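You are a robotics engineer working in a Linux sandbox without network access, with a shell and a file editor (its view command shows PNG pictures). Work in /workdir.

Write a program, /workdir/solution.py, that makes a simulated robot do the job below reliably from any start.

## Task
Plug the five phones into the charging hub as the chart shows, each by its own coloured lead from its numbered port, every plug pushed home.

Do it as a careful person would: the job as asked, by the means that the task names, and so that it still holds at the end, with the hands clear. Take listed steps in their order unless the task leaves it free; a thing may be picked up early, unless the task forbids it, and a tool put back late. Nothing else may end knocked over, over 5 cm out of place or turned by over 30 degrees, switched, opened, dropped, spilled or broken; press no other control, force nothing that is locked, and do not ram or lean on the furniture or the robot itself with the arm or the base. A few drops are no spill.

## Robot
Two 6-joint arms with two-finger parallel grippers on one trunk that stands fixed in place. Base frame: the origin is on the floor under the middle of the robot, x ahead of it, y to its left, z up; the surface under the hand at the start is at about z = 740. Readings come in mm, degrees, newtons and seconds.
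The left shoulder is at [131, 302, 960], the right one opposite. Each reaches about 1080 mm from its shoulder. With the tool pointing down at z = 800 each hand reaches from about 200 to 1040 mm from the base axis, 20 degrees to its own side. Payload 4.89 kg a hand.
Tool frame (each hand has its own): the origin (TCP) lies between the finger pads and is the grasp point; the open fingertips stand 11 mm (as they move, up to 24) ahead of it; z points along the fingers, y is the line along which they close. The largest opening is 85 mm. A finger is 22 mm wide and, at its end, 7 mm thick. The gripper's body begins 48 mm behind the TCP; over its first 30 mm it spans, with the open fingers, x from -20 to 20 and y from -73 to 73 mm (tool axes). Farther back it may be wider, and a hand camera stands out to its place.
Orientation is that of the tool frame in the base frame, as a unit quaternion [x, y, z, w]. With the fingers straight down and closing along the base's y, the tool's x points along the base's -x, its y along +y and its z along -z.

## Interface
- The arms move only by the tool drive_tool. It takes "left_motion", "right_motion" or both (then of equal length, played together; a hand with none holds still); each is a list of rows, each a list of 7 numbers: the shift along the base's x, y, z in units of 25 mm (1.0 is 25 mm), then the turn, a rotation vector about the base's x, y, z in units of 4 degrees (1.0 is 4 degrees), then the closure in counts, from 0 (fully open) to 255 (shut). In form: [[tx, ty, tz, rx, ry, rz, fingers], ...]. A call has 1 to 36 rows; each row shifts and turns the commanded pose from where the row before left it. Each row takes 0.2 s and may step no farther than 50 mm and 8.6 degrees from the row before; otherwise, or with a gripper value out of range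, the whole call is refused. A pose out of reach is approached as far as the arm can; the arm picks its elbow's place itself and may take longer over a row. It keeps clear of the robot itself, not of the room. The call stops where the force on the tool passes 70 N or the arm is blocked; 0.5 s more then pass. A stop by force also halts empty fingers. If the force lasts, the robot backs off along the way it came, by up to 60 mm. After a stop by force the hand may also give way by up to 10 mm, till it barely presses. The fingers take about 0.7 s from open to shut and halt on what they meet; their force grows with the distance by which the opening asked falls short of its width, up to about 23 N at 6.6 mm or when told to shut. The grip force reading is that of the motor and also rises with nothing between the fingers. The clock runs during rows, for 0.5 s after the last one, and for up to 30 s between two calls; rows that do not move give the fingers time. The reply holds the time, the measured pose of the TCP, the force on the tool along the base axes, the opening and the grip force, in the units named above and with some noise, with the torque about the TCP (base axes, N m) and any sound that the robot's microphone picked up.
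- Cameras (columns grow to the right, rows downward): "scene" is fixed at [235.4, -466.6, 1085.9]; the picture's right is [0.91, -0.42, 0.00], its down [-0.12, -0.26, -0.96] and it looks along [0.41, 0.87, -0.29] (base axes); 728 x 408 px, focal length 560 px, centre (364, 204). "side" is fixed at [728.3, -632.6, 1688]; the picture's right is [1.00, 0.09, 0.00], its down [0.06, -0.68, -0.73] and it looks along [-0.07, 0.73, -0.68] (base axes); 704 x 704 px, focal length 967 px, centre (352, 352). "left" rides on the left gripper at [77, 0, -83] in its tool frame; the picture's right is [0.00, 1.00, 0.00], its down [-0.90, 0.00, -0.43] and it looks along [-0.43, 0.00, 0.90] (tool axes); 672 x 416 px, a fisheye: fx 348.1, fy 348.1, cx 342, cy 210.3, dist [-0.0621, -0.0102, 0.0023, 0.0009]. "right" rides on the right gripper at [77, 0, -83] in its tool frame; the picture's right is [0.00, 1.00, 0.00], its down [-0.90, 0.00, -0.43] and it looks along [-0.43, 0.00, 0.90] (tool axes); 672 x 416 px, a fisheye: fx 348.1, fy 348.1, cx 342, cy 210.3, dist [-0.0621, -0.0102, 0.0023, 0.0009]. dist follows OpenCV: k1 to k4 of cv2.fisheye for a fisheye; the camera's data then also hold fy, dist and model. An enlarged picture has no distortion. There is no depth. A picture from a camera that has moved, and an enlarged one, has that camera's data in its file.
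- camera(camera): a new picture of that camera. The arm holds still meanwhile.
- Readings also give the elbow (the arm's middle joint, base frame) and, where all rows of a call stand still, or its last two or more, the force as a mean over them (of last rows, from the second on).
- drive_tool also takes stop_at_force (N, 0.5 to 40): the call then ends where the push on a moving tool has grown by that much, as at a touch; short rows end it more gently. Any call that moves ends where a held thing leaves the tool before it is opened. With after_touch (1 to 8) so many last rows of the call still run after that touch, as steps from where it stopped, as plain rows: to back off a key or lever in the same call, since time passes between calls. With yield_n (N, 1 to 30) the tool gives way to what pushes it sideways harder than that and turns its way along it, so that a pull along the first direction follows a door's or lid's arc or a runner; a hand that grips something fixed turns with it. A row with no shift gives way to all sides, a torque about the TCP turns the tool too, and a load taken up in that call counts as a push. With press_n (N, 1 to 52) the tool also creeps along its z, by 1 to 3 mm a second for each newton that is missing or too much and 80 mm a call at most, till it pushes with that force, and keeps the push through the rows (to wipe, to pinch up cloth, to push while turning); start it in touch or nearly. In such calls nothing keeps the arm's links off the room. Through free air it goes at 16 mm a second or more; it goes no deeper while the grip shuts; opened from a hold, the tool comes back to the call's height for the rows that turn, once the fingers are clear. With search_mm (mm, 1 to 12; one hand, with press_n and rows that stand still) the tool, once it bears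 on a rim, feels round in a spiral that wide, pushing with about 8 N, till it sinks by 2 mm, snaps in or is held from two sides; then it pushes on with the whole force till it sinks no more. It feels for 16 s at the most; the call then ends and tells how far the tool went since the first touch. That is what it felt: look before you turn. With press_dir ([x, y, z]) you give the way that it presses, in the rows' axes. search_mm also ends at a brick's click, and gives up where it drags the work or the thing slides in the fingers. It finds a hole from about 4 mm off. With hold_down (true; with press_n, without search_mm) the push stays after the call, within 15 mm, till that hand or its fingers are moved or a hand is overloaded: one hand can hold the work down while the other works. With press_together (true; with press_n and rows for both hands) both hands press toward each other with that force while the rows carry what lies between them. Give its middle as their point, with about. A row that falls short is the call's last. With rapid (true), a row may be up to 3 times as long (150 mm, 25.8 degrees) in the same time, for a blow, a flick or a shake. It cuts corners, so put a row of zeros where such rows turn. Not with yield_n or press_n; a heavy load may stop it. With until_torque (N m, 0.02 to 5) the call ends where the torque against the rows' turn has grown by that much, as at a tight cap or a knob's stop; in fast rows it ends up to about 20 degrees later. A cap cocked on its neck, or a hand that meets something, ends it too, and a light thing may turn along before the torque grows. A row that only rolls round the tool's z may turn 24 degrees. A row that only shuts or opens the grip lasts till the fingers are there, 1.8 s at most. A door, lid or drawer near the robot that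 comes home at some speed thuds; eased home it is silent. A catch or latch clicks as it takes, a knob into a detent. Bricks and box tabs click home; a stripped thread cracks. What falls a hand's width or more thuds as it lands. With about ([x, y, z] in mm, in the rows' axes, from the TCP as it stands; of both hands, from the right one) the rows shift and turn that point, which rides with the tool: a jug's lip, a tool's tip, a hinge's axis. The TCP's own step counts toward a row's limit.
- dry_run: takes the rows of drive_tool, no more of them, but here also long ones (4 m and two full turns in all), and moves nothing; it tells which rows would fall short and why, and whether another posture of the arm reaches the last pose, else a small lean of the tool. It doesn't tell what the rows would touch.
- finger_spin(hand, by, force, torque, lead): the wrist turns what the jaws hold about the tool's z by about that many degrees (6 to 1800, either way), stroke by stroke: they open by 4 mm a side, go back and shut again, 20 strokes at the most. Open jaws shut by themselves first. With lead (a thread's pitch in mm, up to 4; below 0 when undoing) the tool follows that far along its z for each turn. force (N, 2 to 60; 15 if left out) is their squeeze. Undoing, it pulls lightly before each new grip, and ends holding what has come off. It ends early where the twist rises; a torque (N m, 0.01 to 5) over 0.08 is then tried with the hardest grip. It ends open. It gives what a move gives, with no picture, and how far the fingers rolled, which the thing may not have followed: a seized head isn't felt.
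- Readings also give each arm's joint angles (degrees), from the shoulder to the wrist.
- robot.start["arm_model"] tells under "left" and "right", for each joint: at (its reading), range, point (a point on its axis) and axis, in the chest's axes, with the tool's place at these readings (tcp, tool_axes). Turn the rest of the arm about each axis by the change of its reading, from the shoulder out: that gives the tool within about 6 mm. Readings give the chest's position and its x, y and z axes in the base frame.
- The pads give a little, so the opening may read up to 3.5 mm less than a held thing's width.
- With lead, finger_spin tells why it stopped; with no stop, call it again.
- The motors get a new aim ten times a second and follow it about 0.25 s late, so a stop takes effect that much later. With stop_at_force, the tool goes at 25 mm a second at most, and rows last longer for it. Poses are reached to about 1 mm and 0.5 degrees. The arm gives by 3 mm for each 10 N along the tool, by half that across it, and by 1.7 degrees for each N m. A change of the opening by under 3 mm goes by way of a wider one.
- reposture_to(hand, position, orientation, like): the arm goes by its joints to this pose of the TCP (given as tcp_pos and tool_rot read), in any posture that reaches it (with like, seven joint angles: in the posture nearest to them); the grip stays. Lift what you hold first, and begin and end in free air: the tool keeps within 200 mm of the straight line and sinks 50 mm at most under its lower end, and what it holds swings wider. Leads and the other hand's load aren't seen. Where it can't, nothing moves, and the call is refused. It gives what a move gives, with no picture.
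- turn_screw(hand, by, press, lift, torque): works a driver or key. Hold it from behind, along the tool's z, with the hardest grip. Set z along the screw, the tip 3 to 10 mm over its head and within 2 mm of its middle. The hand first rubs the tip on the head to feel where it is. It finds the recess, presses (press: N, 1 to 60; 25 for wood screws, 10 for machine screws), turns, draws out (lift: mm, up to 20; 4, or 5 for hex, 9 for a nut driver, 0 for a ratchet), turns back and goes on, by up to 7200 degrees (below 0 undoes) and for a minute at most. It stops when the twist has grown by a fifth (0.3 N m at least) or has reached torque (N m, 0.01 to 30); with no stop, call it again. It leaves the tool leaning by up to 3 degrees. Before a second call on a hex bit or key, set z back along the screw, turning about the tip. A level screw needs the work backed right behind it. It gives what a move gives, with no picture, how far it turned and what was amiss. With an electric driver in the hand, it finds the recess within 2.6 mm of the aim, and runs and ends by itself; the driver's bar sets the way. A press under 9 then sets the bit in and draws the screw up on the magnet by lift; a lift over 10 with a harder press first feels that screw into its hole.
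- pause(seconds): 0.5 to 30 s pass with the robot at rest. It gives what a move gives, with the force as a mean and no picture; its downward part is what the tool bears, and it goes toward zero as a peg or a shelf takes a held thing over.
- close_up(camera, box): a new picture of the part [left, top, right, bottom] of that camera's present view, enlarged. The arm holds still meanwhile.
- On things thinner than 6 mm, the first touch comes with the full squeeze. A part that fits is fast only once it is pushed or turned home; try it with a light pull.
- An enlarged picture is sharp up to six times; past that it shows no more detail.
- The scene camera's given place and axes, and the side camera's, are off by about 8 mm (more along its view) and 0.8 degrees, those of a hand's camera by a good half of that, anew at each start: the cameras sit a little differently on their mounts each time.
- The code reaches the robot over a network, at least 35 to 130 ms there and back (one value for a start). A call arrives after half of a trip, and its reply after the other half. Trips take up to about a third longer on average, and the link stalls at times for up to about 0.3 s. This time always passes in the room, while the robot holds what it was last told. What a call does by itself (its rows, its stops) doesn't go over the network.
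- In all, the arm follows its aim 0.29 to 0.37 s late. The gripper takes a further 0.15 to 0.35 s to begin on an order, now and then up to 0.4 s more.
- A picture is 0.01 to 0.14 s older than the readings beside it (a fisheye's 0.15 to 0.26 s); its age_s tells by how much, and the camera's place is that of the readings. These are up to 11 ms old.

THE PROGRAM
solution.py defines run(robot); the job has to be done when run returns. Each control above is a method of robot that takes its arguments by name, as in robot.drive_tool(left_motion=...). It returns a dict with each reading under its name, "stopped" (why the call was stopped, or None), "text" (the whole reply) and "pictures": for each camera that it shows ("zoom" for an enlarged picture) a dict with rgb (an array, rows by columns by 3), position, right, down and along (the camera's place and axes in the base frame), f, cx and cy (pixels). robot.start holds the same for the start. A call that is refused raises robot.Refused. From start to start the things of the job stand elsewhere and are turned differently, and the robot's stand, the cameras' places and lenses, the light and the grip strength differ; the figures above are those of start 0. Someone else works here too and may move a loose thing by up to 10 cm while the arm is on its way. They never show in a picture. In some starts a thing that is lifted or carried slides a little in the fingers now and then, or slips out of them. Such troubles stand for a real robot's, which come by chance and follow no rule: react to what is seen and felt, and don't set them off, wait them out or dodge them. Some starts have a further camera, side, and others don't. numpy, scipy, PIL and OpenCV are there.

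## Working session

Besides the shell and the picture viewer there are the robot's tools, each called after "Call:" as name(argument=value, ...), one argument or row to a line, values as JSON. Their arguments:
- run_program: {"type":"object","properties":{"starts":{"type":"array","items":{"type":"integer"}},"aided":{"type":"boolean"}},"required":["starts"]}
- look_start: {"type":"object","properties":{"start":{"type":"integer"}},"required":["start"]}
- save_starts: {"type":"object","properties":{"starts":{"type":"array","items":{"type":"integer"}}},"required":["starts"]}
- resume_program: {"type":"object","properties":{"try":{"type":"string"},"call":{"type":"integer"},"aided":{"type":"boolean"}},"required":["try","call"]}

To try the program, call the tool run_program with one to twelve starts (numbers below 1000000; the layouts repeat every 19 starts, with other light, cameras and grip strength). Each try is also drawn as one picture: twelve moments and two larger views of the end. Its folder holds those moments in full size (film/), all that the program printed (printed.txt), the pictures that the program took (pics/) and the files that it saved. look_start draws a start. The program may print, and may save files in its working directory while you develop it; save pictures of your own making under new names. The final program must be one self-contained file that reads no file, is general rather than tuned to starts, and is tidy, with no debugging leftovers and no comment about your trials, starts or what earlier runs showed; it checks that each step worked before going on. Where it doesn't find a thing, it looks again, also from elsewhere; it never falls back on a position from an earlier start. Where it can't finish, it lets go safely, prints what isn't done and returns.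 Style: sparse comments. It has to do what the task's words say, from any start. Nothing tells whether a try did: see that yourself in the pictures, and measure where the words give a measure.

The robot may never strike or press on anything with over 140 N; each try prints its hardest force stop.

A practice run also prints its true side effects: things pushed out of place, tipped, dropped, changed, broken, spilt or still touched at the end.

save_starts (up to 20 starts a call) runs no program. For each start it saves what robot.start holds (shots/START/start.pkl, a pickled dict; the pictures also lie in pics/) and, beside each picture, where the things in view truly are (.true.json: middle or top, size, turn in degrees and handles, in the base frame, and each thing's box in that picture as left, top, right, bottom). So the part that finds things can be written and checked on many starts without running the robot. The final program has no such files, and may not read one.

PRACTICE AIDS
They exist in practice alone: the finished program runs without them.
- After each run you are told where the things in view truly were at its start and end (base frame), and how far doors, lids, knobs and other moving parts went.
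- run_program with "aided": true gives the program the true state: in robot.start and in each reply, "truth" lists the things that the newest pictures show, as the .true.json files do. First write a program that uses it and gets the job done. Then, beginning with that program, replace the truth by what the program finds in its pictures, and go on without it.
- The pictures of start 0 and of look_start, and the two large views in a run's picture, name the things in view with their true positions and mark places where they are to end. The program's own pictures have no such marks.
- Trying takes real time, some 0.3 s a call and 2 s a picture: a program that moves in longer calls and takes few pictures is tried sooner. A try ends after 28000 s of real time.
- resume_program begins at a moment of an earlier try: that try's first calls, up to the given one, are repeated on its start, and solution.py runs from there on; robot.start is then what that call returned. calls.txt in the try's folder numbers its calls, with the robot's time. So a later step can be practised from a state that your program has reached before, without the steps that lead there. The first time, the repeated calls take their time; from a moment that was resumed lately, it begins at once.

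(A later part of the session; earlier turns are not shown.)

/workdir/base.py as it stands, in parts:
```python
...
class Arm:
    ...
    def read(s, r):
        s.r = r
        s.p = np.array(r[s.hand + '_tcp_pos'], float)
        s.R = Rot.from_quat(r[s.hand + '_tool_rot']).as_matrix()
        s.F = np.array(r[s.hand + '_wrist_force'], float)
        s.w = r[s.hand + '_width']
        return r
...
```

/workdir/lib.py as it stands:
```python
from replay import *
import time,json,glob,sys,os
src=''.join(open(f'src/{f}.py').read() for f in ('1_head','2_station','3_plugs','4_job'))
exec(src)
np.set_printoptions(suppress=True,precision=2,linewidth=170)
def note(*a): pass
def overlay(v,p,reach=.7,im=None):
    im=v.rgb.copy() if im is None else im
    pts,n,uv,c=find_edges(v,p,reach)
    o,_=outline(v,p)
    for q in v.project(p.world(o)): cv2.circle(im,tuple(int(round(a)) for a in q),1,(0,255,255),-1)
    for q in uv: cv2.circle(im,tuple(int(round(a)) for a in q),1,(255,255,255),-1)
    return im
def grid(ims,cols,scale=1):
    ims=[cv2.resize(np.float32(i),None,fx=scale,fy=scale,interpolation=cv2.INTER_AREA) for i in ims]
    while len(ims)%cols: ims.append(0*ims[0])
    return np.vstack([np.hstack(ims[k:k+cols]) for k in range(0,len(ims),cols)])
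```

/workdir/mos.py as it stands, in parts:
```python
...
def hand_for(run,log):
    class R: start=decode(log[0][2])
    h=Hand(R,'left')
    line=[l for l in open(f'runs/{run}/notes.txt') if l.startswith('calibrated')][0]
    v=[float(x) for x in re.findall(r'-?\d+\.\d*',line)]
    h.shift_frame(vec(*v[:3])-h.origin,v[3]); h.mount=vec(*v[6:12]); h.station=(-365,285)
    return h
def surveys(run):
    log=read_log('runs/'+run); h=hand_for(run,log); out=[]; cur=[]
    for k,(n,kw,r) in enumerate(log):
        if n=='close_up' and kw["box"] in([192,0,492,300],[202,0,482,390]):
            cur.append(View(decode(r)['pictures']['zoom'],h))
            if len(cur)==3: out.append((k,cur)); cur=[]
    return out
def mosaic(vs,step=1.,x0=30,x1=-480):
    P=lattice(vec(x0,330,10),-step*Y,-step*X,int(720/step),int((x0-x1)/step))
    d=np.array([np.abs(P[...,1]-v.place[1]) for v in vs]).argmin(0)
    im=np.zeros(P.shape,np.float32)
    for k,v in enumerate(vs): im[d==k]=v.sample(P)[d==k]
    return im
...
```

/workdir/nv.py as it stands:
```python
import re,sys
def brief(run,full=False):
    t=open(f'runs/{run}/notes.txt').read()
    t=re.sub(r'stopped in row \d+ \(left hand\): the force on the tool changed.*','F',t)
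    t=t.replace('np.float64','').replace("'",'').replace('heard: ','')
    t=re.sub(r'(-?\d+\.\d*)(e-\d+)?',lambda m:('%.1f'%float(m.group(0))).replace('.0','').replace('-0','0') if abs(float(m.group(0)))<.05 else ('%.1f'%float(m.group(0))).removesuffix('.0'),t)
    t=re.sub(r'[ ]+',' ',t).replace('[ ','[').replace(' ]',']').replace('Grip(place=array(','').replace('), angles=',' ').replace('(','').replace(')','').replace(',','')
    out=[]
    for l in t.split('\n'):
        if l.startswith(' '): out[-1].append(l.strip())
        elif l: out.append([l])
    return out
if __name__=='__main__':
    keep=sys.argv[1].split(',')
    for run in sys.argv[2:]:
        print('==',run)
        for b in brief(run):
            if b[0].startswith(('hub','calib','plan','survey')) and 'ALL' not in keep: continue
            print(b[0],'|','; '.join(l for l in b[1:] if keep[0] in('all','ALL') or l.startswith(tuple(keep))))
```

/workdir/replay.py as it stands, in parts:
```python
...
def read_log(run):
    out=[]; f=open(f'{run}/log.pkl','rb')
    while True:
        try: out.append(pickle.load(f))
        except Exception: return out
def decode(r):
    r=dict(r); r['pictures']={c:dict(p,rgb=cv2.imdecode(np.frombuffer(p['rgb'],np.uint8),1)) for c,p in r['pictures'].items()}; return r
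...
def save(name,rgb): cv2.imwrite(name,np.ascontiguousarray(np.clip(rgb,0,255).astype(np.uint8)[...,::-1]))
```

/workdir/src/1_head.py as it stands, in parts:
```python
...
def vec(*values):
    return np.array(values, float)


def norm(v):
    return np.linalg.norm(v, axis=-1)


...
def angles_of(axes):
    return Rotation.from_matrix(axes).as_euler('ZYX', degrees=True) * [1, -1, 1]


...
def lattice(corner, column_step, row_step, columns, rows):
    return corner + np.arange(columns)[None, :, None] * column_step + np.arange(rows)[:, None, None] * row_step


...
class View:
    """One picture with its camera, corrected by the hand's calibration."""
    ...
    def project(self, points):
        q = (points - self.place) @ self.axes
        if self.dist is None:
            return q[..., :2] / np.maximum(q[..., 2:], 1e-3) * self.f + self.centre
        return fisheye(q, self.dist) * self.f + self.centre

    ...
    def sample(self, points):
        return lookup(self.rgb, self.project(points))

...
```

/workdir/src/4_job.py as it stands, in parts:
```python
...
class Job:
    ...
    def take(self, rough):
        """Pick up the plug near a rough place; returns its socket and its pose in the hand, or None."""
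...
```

View /workdir/runs/010_start11/film.png

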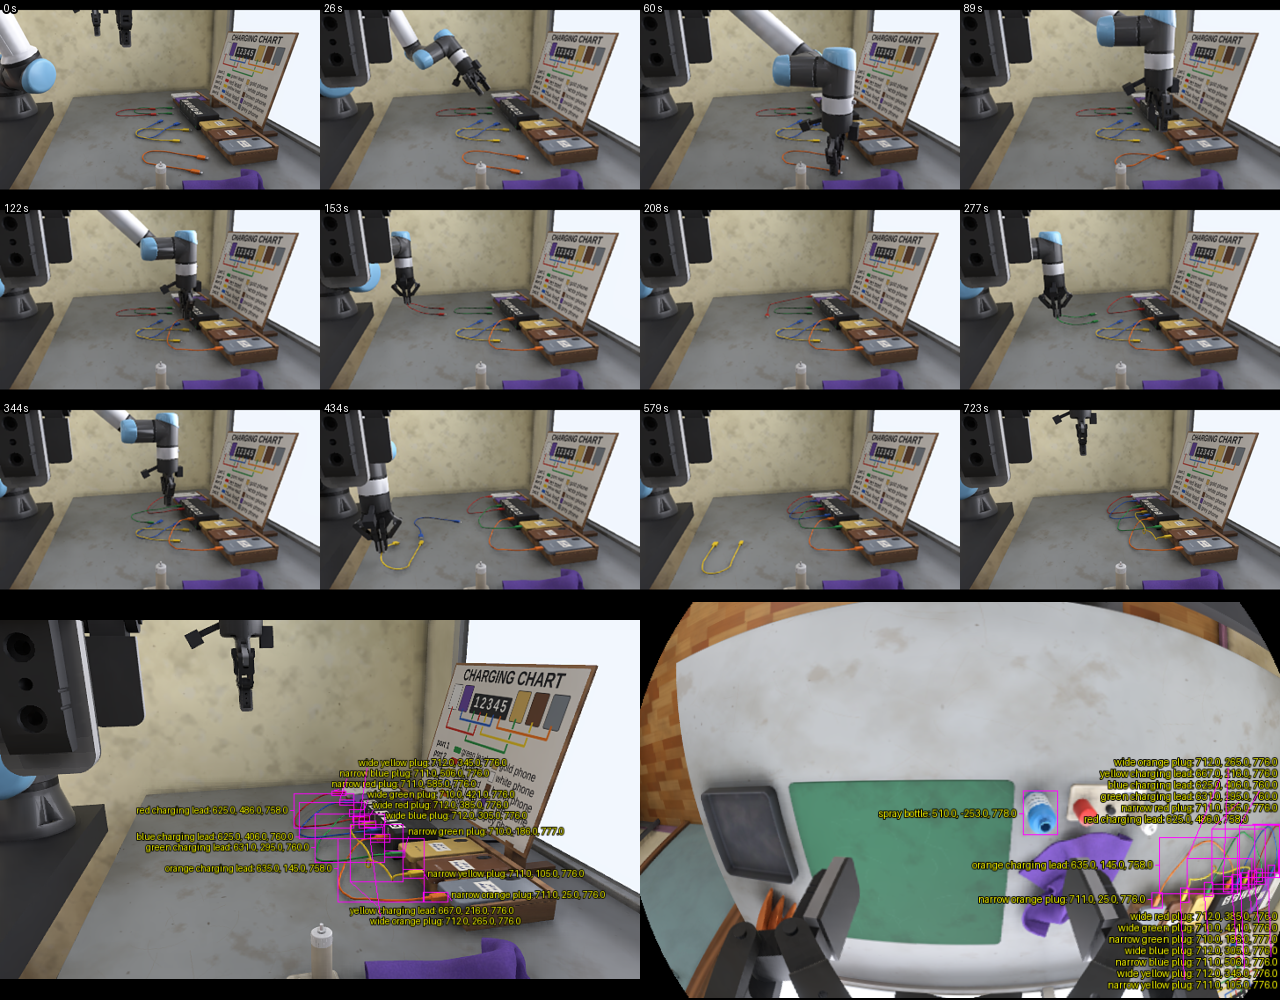

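```bash
cd /workdir; python3 - <<'E'
s=open('mos.py').read()
s=s.replace('''kw["box"] in([192,0,492,300],[202,0,482,390])''','''kw["box"][1]==0 and kw["box"][3]==250 and kw["box"][2]-kw["box"][0]==220''').replace("len(cur)==3","len(cur)==2")
s=s.replace('''    d=np.array([np.abs(P[...,1]-v.place[1]) for v in vs]).argmin(0)
''','''    d=np.array([norm(v.project(P)-vec(*v.rgb.shape[1::-1])/2) for v in vs]).argmin(0)
''')
open('mos.py','w').write(s)
E
python3 mos.py 010_start11 "range(6,18)" 1.5
```

```text
(no output)
```

View /workdir/v/a.png

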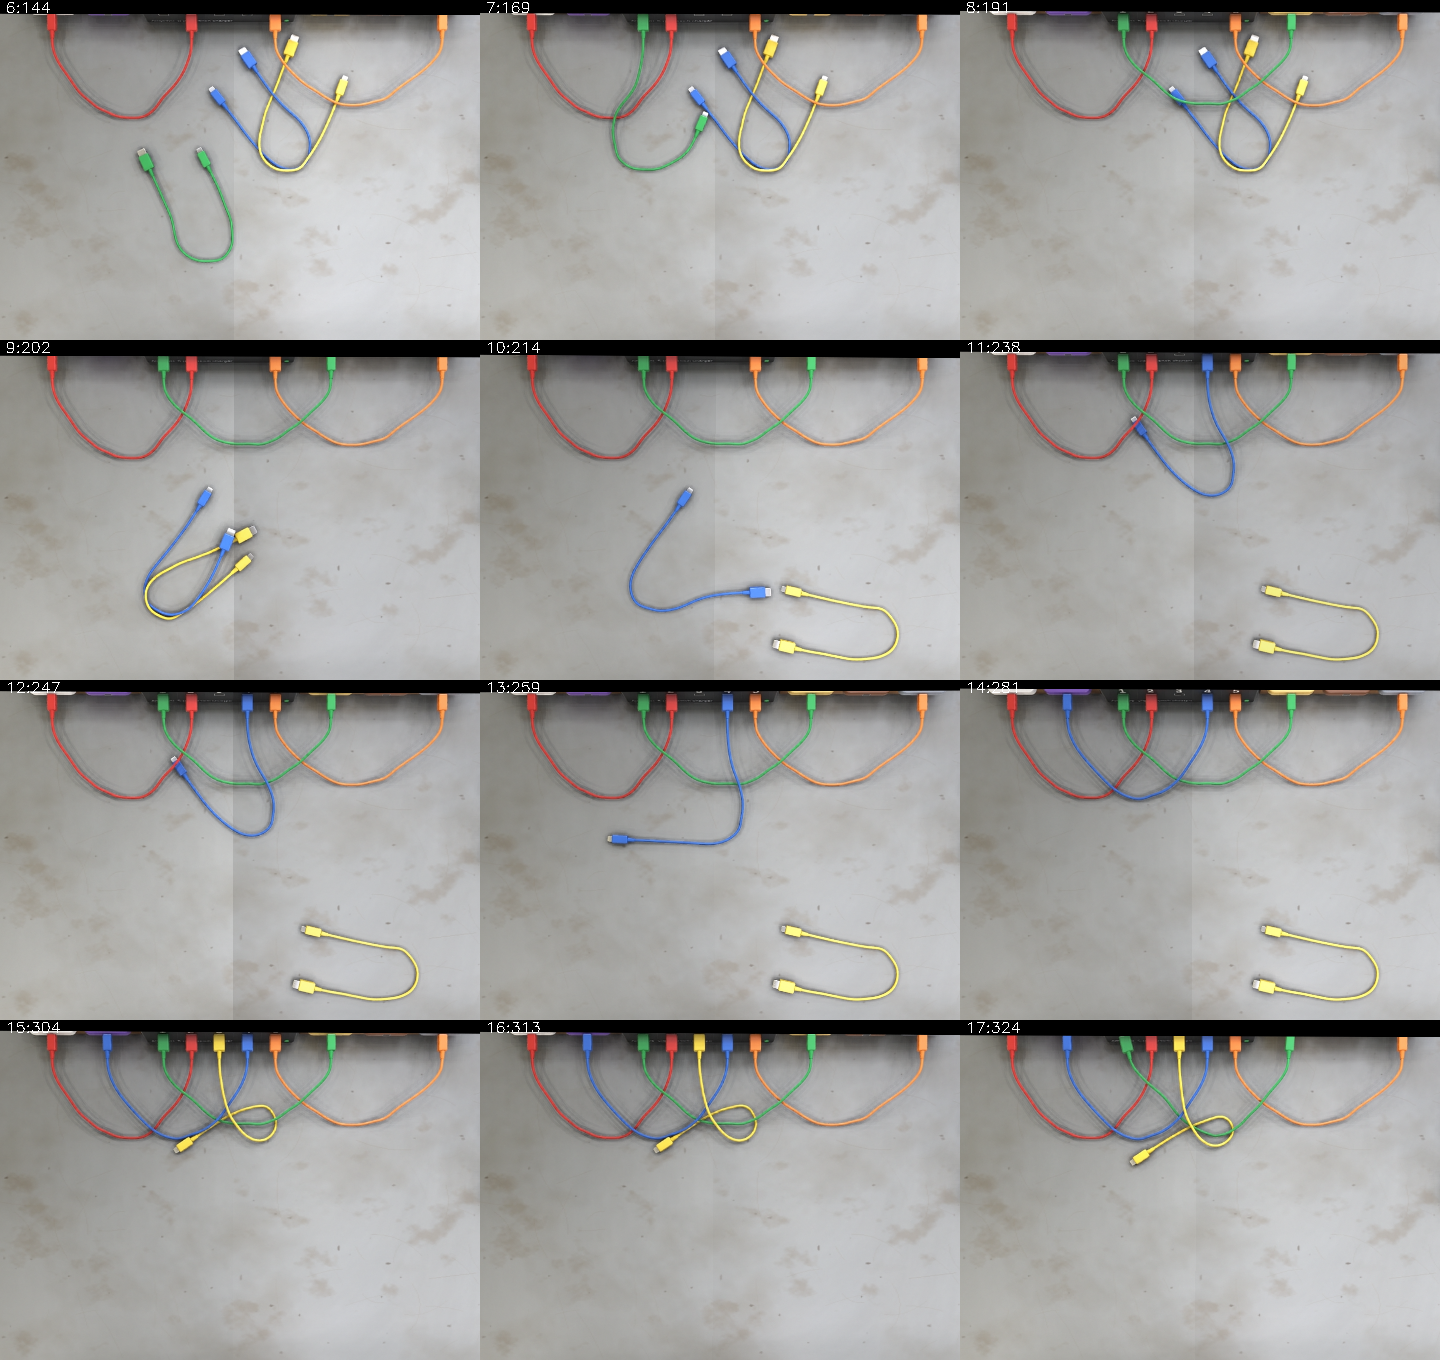

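```bash
cd /workdir; python3 mos.py 010_start0 "range(4,23)" 2; cp v/a.png v/b.png; python3 mos.py 010_start7 "range(0,20)" 2
```

```text
(no output)
```

View /workdir/v/b.png

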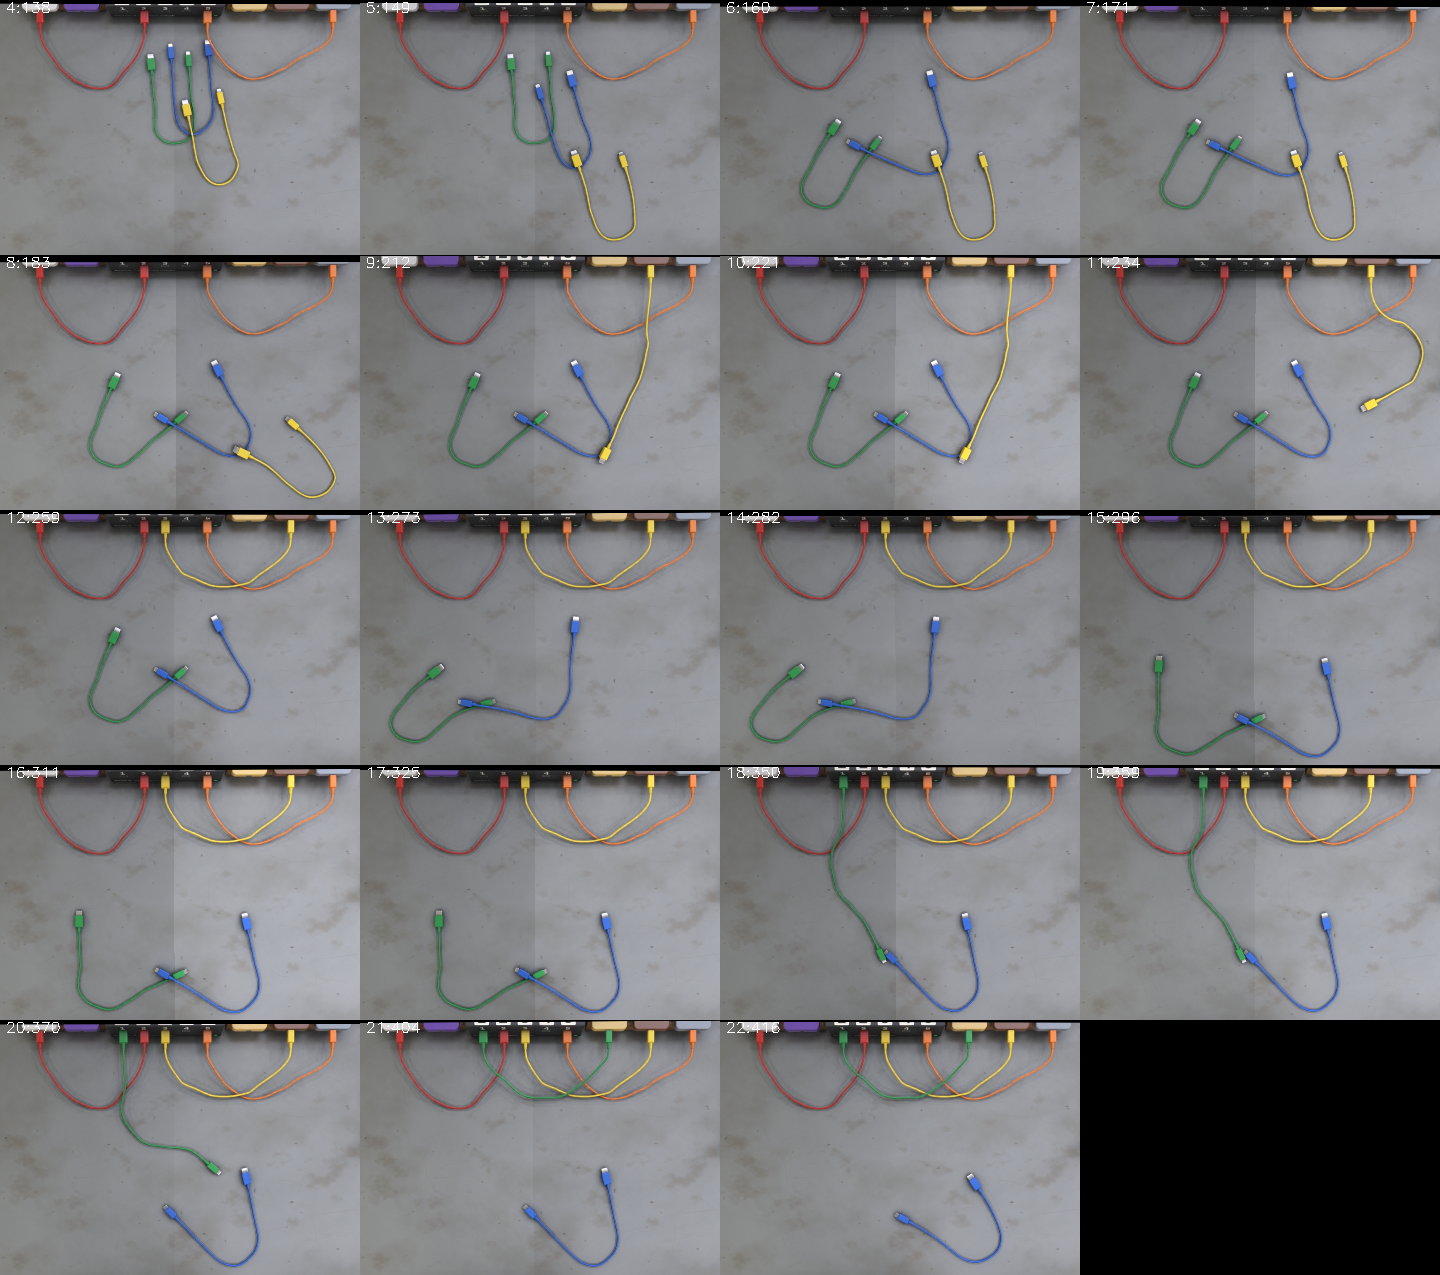

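View /workdir/v/a.png

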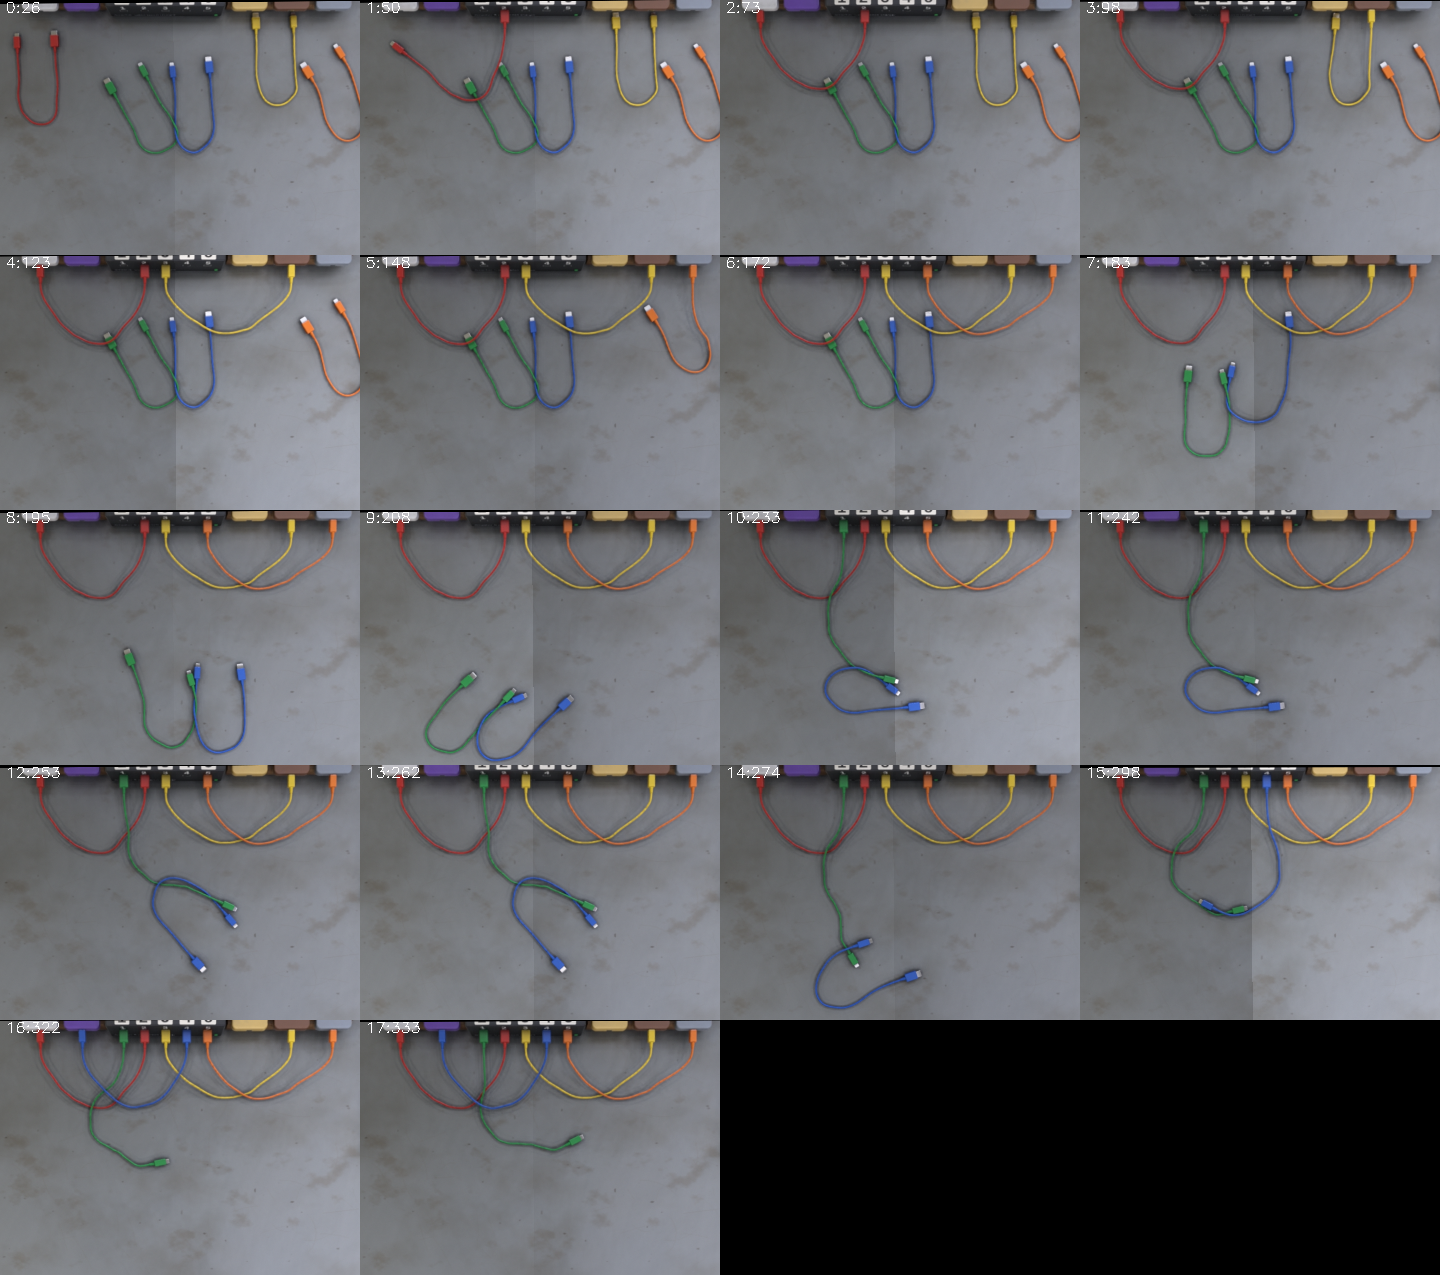

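```bash
cd /workdir; cat t_drag.py | head -70; ls runs | grep 009; cat runs/009*/notes.txt | cut -c1-150 | head -40
```

```text
def run(robot):
    job = Job(robot); hand = job.hand
    job.find_station(); hand.station = (-365, 285)
    def survey():
        cloud = []; plugs = []
        hand.closure = 0
        for y in (230, -20, -270):
            hand.place_eye(vec(-225, y, 430), (0, -24, 0))
            view = hand.enlarge([202, 0, 482, 390])
            v, u = np.nonzero(view.labels[::2, ::2])
            c = np.c_[view.at_height(2. * np.c_[u, v], 2)[:, :2], view.labels[::2, ::2][v, u]]
            cloud.append(c[(np.abs(c[:, 1] - y) < 126) & (c[:, 1] > -410)])
        return np.vstack(cloud)
    hand.travel(vec(-300, 0, 120), (0, 0, 0))
    for x in (-450, -500, -550):
        for y in (-300, 0, 100, 300):
            for yaw in (90, -90):
                r = robot.dry_run(left_motion=[[*(hand.frame @ (vec(x, y, 24) - hand.aim) / 25), 0, 0, yaw / 4, 0]])
                note(x, y, yaw, r['text'][:150].replace('\n', ' '))
    cloud = survey()
    for colour, lift, lane in (('red', 12, 260), ('orange', 80, -290), ('blue', 260, -40), ('green', 140, 110), ('yellow', 50, -170)):
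        own = cloud[cloud[:, 2] == LABEL[colour], :2]
        front = own[own[:, 0] > own[:, 0].max() - 70].mean(0)
        far = own[norm(own - front).argmax()]
        near = own[norm(own - far) < 12]; m = near.mean(0)
        along = np.linalg.svd(near - m, full_matrices=False)[2][0]; along *= -np.sign(along[1])
        yaw = math.degrees(math.atan2(along[1], along[0]))
        note(colour, m, yaw)
        job.close_on(Grip(vec(*m, -.3), (yaw, 0, 0), 20, 0, 0))
        note('w', hand.width)
        p = hand.aim.copy()
        hand.move((p + vec(0 if lift > 200 else -10, 0, lift), None), step=15)
        if lift > 200:
            hand.move((vec(-230, lane, 24 + lift), (-90, 0, 0)), step=15, rest=3)
            robot.close_up(camera='scene', box=[0, 0, 728, 408])
            hand.move((vec(-240, lane, 24 + 200), None), (vec(-330, lane, 24 + 110), None), (vec(-420, lane, 27), None), step=15)
        else:
            hand.move((vec(min(p[0] - 30, -330), lane, 24 + lift), (-90, 0, 0)), step=15, rest=2)
            robot.close_up(camera='scene', box=[0, 0, 728, 408])
            hand.move((vec(-420, lane, 27), None), step=15)
        note('w', hand.width, hand.p, hand.reply['left_joint angles'])
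        job.let_go()
        cloud = survey()
009_start14
009_start16
hub 0.87430185 [724.4 343.4   0. ] 0
calibrated [724.47 344.52 740.31] [ 0.14 -0.    0.  ] [-1.74  1.14  2.47 -0.33  0.42 -0.12]
-450 -300 90 every row is in reach
-450 -300 -90 every row is in reach
-450 0 90 left hand would fall short: row 1 (row 1: the arm would meet the robot's body; short by 50.0 mm and 25.0 degrees; another posture of the arm
-450 0 -90 left hand would fall short: row 1 (row 1: the arm would meet the robot's body; short by 50.0 mm and 25.0 degrees; another posture of the ar
-450 100 90 left hand would fall short: row 1 (row 1: the arm would meet the robot's body; short by 70.0 mm and 31.0 degrees; another posture of the a
-450 100 -90 left hand would fall short: row 1 (row 1: the arm would meet the robot's body; short by 70.0 mm and 31.0 degrees; another posture of the 
-450 300 90 every row is in reach
-450 300 -90 every row is in reach
-500 -300 90 left hand would fall short: row 1 (row 1: the arm would meet the robot's body; short by 14.0 mm and 3.0 degrees; no clear posture reaches
-500 -300 -90 left hand would fall short: row 1 (row 1: the arm would meet the robot's body; short by 14.0 mm and 3.0 degrees; no clear posture reache
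-500 0 90 left hand would fall short: row 1 (row 1: the arm would meet the robot's body; short by 96.0 mm and 39.0 degrees; no clear posture reaches t
-500 0 -90 left hand would fall short: row 1 (row 1: the arm would meet the robot's body; short by 95.0 mm and 39.0 degrees; no clear posture reaches 
-500 100 90 left hand would fall short: row 1 (row 1: the arm would meet the robot's body; short by 115.0 mm and 43.0 degrees; no clear posture reache
-500 100 -90 left hand would fall short: row 1 (row 1: the arm would meet the robot's body; short by 115.0 mm and 43.0 degrees; no clear posture reach
-500 300 90 left hand would fall short: row 1 (row 1: the arm would meet the robot's body; short by 144.0 mm and 35.0 degrees; another posture of the 
-500 300 -90 left hand would fall short: row 1 (row 1: the arm would meet the robot's body; short by 144.0 mm and 35.0 degrees; another posture of the
-550 -300 90 left hand would fall short: row 1 (row 1: the arm would meet the robot's body; short by 73.0 mm and 16.0 degrees; no clear posture reache
-550 -300 -90 left hand would fall short: row 1 (row 1: the arm would meet the robot's body; short by 73.0 mm and 16.0 degrees; no clear posture reach
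-550 0 90 left hand would fall short: row 1 (row 1: the arm would meet the robot's body; short by 140.0 mm and 47.0 degrees; no clear posture reaches 
-550 0 -90 left hand would fall short: row 1 (row 1: the arm would meet the robot's body; short by 140.0 mm and 47.0 degrees; no clear posture reaches
-550 100 90 left hand would fall short: row 1 (row 1: the arm would meet the robot's body; short by 159.0 mm and 50.0 degrees; no clear posture reache
-550 100 -90 left hand would fall short: row 1 (row 1: the arm would meet the robot's body; short by 159.0 mm and 50.0 degrees; no clear posture reach
-550 300 90 left hand would fall short: row 1 (row 1: the arm would meet the robot's body; short by 216.0 mm and 48.0 degrees; no clear posture reache
-550 300 -90 left hand would fall short: row 1 (row 1: the arm would meet the robot's body; short by 216.0 mm and 49.0 degrees; another posture of the
red [-531.52 -186.78] -54.352506564542246
  down [-0.63 -0.6  17.39] [ 1.1 -0.4  0.2] None
w 19.3
w 19.3 [-532.37 -156.88   46.29] [30.4, -4.5, 0.0, 159.3, 154.7, 89.9, -24.6]
orange [-527.64  349.78] -37.1543757109456
  down [0.45 0.43 0.29] [-0.2  0.2 -0.2] None
w 0.2
w 0.2 [-539.99  271.84  104.09] [-93.5, -32.6, 0.0, 158.8, 126.1, 89.7, -136.8]
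blue [-225.35 -100.73] -66.28129489346001
  down [ 0.32 -0.52 -0.01] [0.5 0.6 0.3] None
w 2.5
w 2.5 [-417.77  -39.57   28.99] [-4.1, 2.5, 0.0, 159.8, 162.4, 90.1, -93.6]
green [-205.39  100.72] -80.43048684810762
  down [ 0.97 -0.33 -0.71] [-0.1  0.5  0.7] None
```

```bash
cd /workdir; python3 - <<'E'
from mos import *
ims=[]
for run in ('009_start14','009_start16'):
    log=read_log('runs/'+run); h=hand_for(run,log); cur=[]
    for k,(n,kw,r) in enumerate(log):
        if n=='close_up' and kw['box']==[202,0,482,390]:
            cur.append(View(decode(r)['pictures']['zoom'],h))
            if len(cur)==3:
                P=lattice(vec(30,330,10),-2*Y,-2*X,360,255)
                d=np.array([np.abs(P[...,1]-v.place[1]) for v in cur]).argmin(0)
                im=np.zeros(P.shape,np.float32)
                for j,v in enumerate(cur): im[d==j]=v.sample(P)[d==j]
                ims.append(im); cur=[]
    ims=ims[:-6]+ims[-4:]
save('v/a.png',grid(ims,4))
sc=[]
for run in ('009_start14','009_start16'):
    s=[decode(r)['pictures']['zoom']['rgb'] for n,kw,r in read_log('runs/'+run) if n=='close_up' and kw['camera']=='scene']
    sc+=s[2:4]
save('v/b.png',grid(sc,2,.7)); print(sc[0].shape)
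E
```

```text
(408, 728, 3)
```

View /workdir/v/a.png

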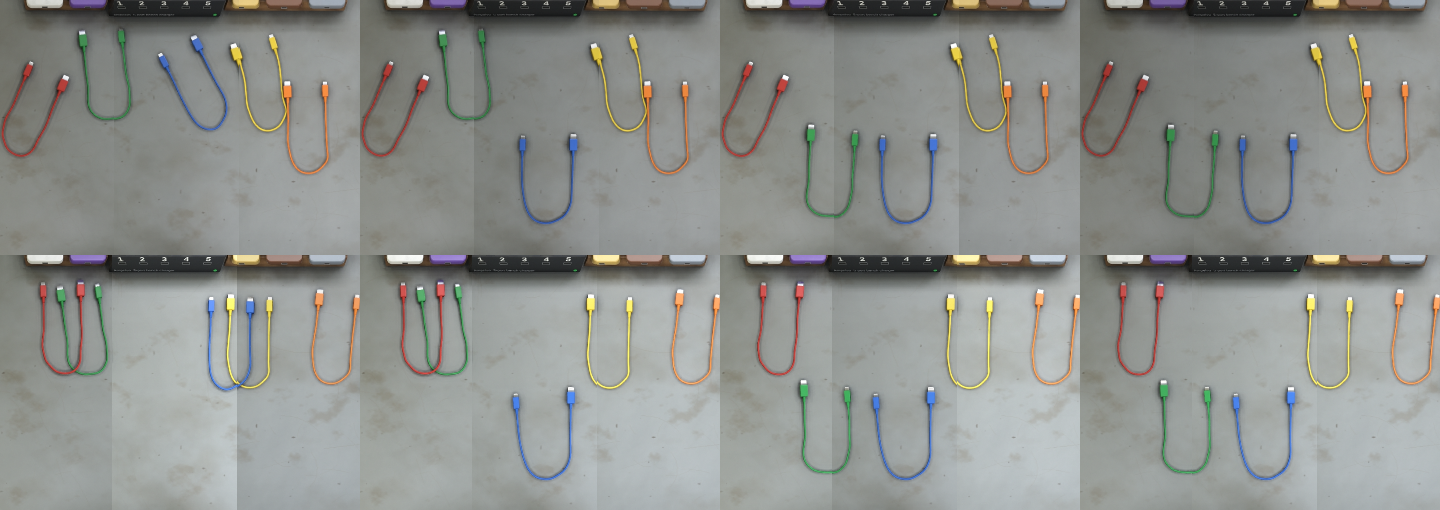

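View /workdir/v/b.png

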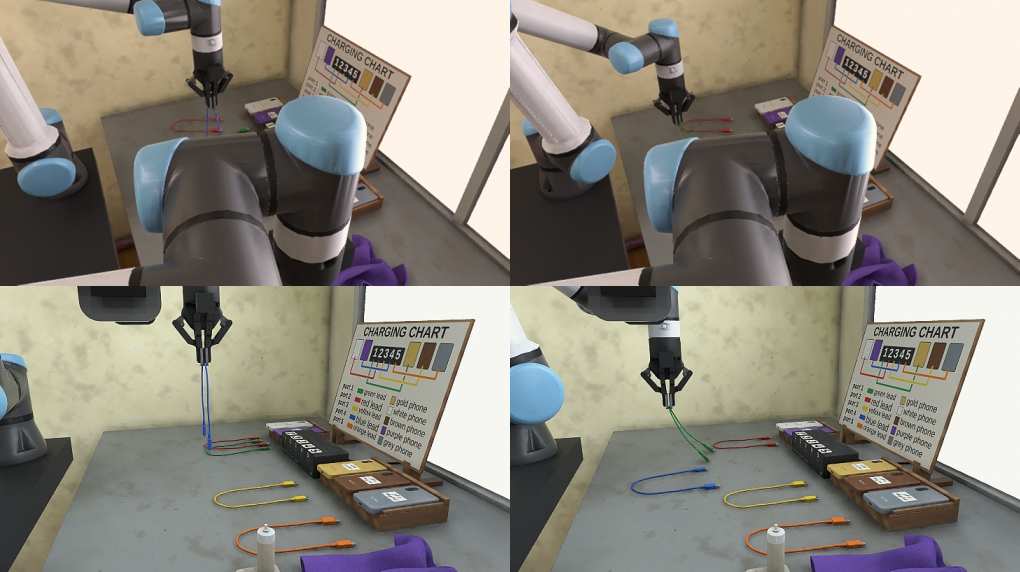

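```bash
cd /workdir; python3 nv.py pushed,home,failed,not,lay,drawn 010_start15; python3 nv.py all 010_start11 | sed -n '12p;16,18p' | cut -c1-900; python3 mos.py 010_start15 "range(0,20)" 2; ls runs/010_start11 runs/010_start11/film; tail -3 runs/010_start11/calls.txt
```

```text
== 010_start15
take blue [-106 -49.9 4] t 40.6 call 26 | pushed: short -0.5 [-13.1 0.1 21.7] [-0.8 1.1 -1.9] snap F; home? [0.6 0 -0.1] [0.1 0 0] 1
take blue [-102 47.1 4] t 79 call 49 | pushed: short -1.1 [-12.5 -0.3 20] [0 -1 0.3] snap F; home? [0.7 0.3 -0.1] [0 0 -0.1] 0.8
draw green 24 [-210.8 183.5 -0.3] 69 0 0 opening=20 [-360 25.1 0] t 121.5 call 72 | drawn True [-358.6 25 27] 2.8 None
take red [-33 248.1 4] t 154.6 call 84 | pushed: short -0.1 [-12.2 0.1 20.3] [-0.9 0.5 0.5] snap F; home? [0.4 0.2 -0.1] [-0.1 -0.1 0.1] 0.9
take red [-81 264.1 4] t 200 call 107 | pushed: short -0.9 [-12.1 0 21.3] [-0.7 -0.3 -0.1] snap F; home? [1.4 -0.1 0] [0.1 0.3 0] 0.8
take green [-220 122.1 4] t 241.5 call 130 | pushed: short -1.2 [-12.1 -0.2 21.1] [-2.2 0.7 0.1] snap F; home? [0.4 -0.2 -0.2] [0 -0.5 0.1] 0.8
take green [-117 -14.9 4] t 284.7 call 152 | pushed: short -1 [-12.3 0.4 25.1] [-0.4 -0.1 0.8] snap F; home? [0.9 0.9 0] [-0.2 0.1 0] 0.7
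draw orange 24 [-327.6 -265.2 -0.3] -52 0 0 opening=20 [-450 -314.9 0] t 328.7 call 176 | drawn True [-449.4 -315.1 27.4] 2.7 None
draw yellow 19 [-302.3 -177 -0.3] -143 0 0 opening=20 [-370 -124.9 0] t 357.3 call 187 | drawn True [-369.4 -125.9 27.3] 3.3 None
draw yellow 24 [-366.6 -167.9  -0.3] -47.5 0 0 opening=20 [-390 -214.9 0] t 385.6 call 200 | drawn True [-389.3 -215.7 27.1] 2.4 None
take yellow [-238 -217.9 4] t 411.9 call 212 | pushed: short -1.3 [-12 -0.6 21.5] [0 0.1 -0.8] snap F; home? [1.2 -0.4 0] [0.1 0 0] 0.8
take yellow [-259 -87.9 4] t 456.2 call 235 | pushed: short -0.4 [-13.4 -0.3 20] [-1.6 0.1 -0.2] snap F; home? [-0.1 -0.2 -0.1] [0.1 0.1 0.1] 1
draw orange 24 [-281.4 -157.5 -0.3] 60.5 0 0 opening=20 [-390 -204.9 0] t 508.6 call 263 | drawn True [-390 -205.3 28.1] 2.6 None
take orange [-255 -324.9 4] t 537.5 call 274 | pushed: short -0.9 [-12.6 -0.3 20.8] [-0.9 0.6 -0.1] snap F; home? [1.1 -0.2 -0.1] [0.1 0 0] 0.8
take orange [-216 -141.9 4] t 587.9 call 303 | pushed: short -0.5 [-12.4 0.1 21.3] [-0.6 0.4 -1.4] snap F; home? [0.8 0.3 -0.1] [0.1 0.1 0] 1
take blue [-349 -87 4] t 445.4 call 214 | located wide [-348.5 -85.5 4] [-89 2.1 0] 0.7; grip [-348.6 -84 0] -89 2.1 0 opening=26; down [0.3 0.2 -0.4] [0.3 0.2 0.3] None; width 16; guess [2 -0.2 -20.9] [0.3 0.4 0.1]; held [1.9 0.8 -20.9] [0.1 -2.6 -0.1] 0.9 w 16; held [1.4 0.2 -21] [0 -0.2 0] 1 w 16; socket [-0.1 -0.1 0] 0.6; aligned [0.6 0.2 0.1]; pushed: short 1 [-14.2 -0.1 21.9] [0.1 -0.5 -1] snap F; home? [0.4 0 0] [0.1 0.6 -0.1] 0.8
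take yellow [-433 -131 4] t 578.6 call 281 | located wide [-430.8 -129.8 3.7] [77 0.7 3.3] 0.7; grip [-431.1 -131.3 0] 77 0.6 0 opening=26.4; down [0.4 0 0.4] [-0.4 -0.2 0.1] None; width 16.2; guess [1.1 0.3 -21.2] [0.1 -0.8 3.1]; held [1.2 -0.5 -21.3] [0.1 -1.6 -0.1] 1 w 16.2; held [1 0.2 -21.3] [0 -1.6 -0.2] 1 w 16.2; socket [-0.3 0 0] 0.6; aligned [-0.2 -0.1 -0.3]; pushed: short -0.4 [-13.3 -0.5 21.2] [0.1 -0.2 -0.5] snap F; home? [0.9 -0.1 0] [0.1 0.4 0] 0.8
take yellow [-157 54 4] t 634.1 call 304 | located narrow [-154.6 53.9 3.8] [123.7 0.5 5.3] 0.6; grip None
draw yellow 15 [-97.7 -49.8  -0.3] -78 0 0 opening=20 [-210 -65 0] t 647.4 call 313 | down [0.9 0.6 0.1] [1.2 0.1 0.8] None; width 3.1; drawn False [-133.6 -53.4 27.6] 2.9 None
runs/010_start11:
calls.txt
film
film.png
log.pkl
notes.txt
printed.txt
solution.py

runs/010_start11/film:
00_0s.png
01_26s.png
02_60s.png
03_89s.png
04_122s.png
05_153s.png
06_208s.png
07_277s.png
08_344s.png
09_434s.png
10_579s.png
11_723s.png
342 717.5 s close_up
343 719.1 s drive_tool
344 722.6 s drive_tool
```

View /workdir/v/a.png

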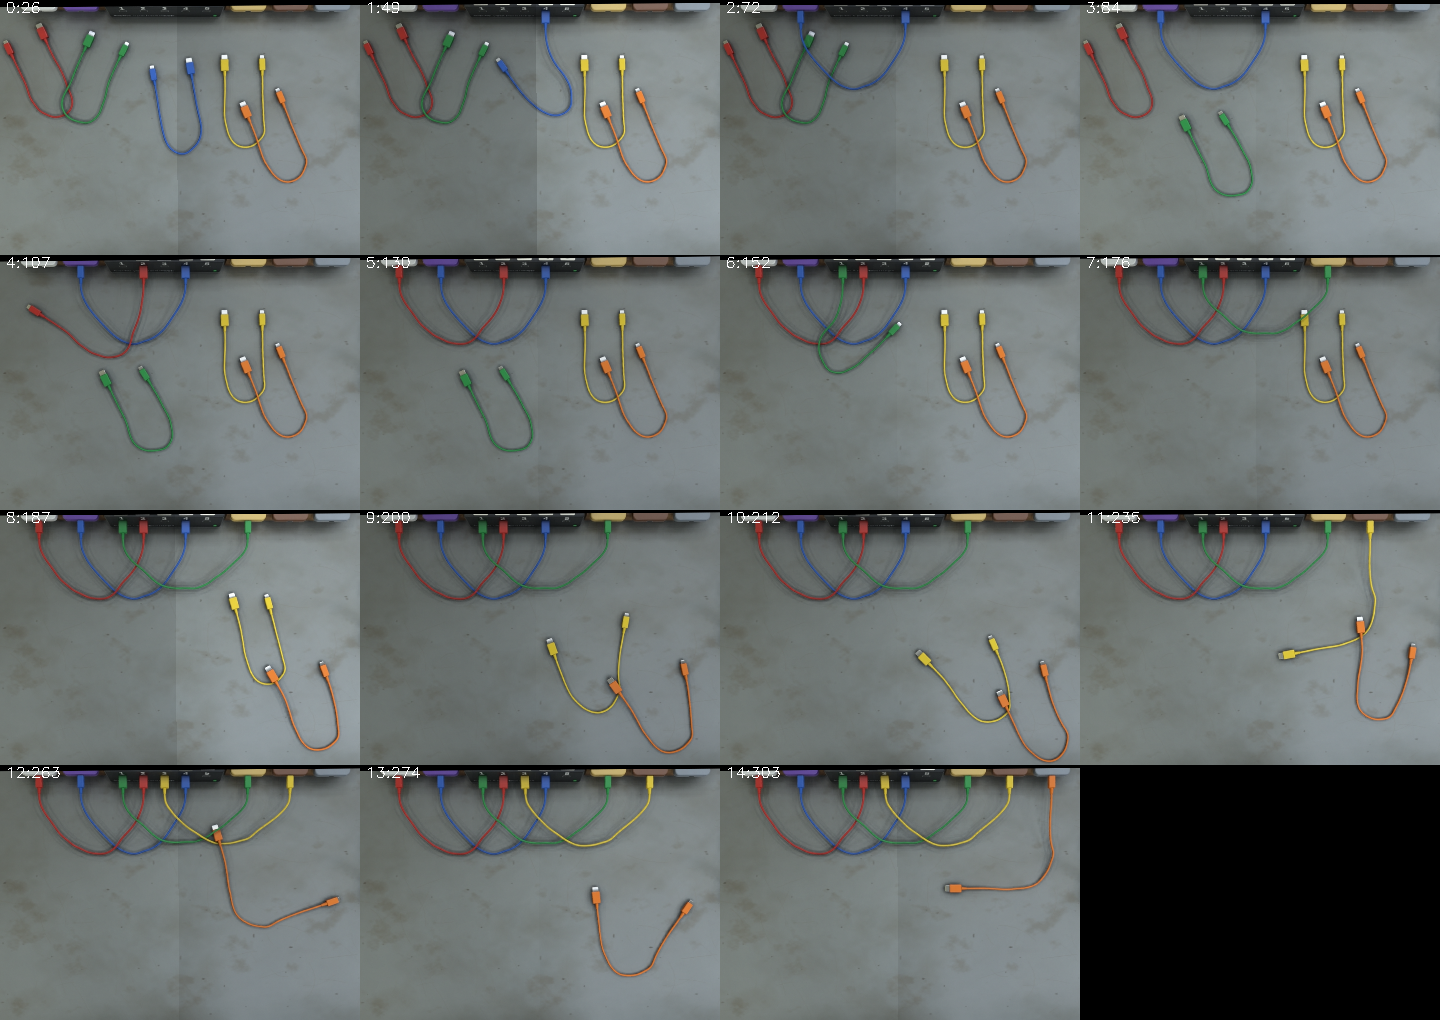

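```bash
cd /workdir; python3 - <<'E'
from mos import *
run='010_start15'
log=read_log('runs/'+run); h=hand_for(run,log); ims=[]
for k in list(range(250,264))+list(range(316,326)):
    n,kw,r=log[k]; h.take(r)
    print(k,n,h.p.round(1),angles_of(h.axes).round(1),h.force.round(1),r['left_torque'],h.width,[l for l in r['text'].splitlines() if l.startswith('heard')],(r['stopped'] or '')[:120])
    if n=='close_up' and k not in(262,263): ims.append(cv2.resize(decode(r)['pictures']['zoom']['rgb'],(400,400)))
save('v/a.png',grid(ims,3))
E
```

```text
250 drive_tool [-26.   -0.3  56.8] [-0.   1.   0.2] [-0.1 -0.7 -0.8] [-0.01, 0.0, 0.05] 16.0 [] 
251 drive_tool [-25.2  -0.6  56.8] [-0.   1.   0.2] [ 0.3  0.5 -0.2] [-0.02, -0.01, 0.01] 16.0 [] 
252 drive_tool [-25.3  -0.4  55.7] [-0.   1.   0.2] [-0.  -0.4 -0.2] [-0.01, 0.0, 0.01] 16.0 [] 
253 drive_tool [-25.3  -0.5  55.8] [-0.   1.   0.2] [ 0.4 -0.9  0.3] [-0.02, -0.01, 0.02] 16.0 [] 
254 drive_tool [-25.3  -0.7  57. ] [-0.   1.   0.2] [-0.4  0.4 -0.1] [0.0, 0.02, 0.01] 16.0 [] 
255 drive_tool [-24.9   0.3  55.9] [-0.   1.   0.2] [-0.4 -0.2 -0.4] [-0.01, 0.0, 0.02] 16.0 [] 
256 drive_tool [-25.4  -0.9  55.9] [-0.   1.   0.2] [ 0.1  0.3 -1. ] [0.01, -0.01, -0.03] 16.0 [] 
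257 drive_tool [-13.   -0.3  56. ] [-0.   0.5  0.2] [-1.6  0.1 -0.2] [0.01, 0.02, 0.01] 16.0 ['heard: snap'] stopped in row 17 (left hand): the force on the tool changed by as much as was asked; the commanded pose now lies on the
258 drive_tool [-13.1  -0.3  56. ] [-0.   0.5  0.2] [ 0.2  1.  -0.6] [0.0, -0.01, -0.02] 25.4 [] Traceback (most recent call last):
  File "<stdin>", line 5, in <module>
  File "<string>", line 190, in take
KeyError: 'left_tcp_pos'
```

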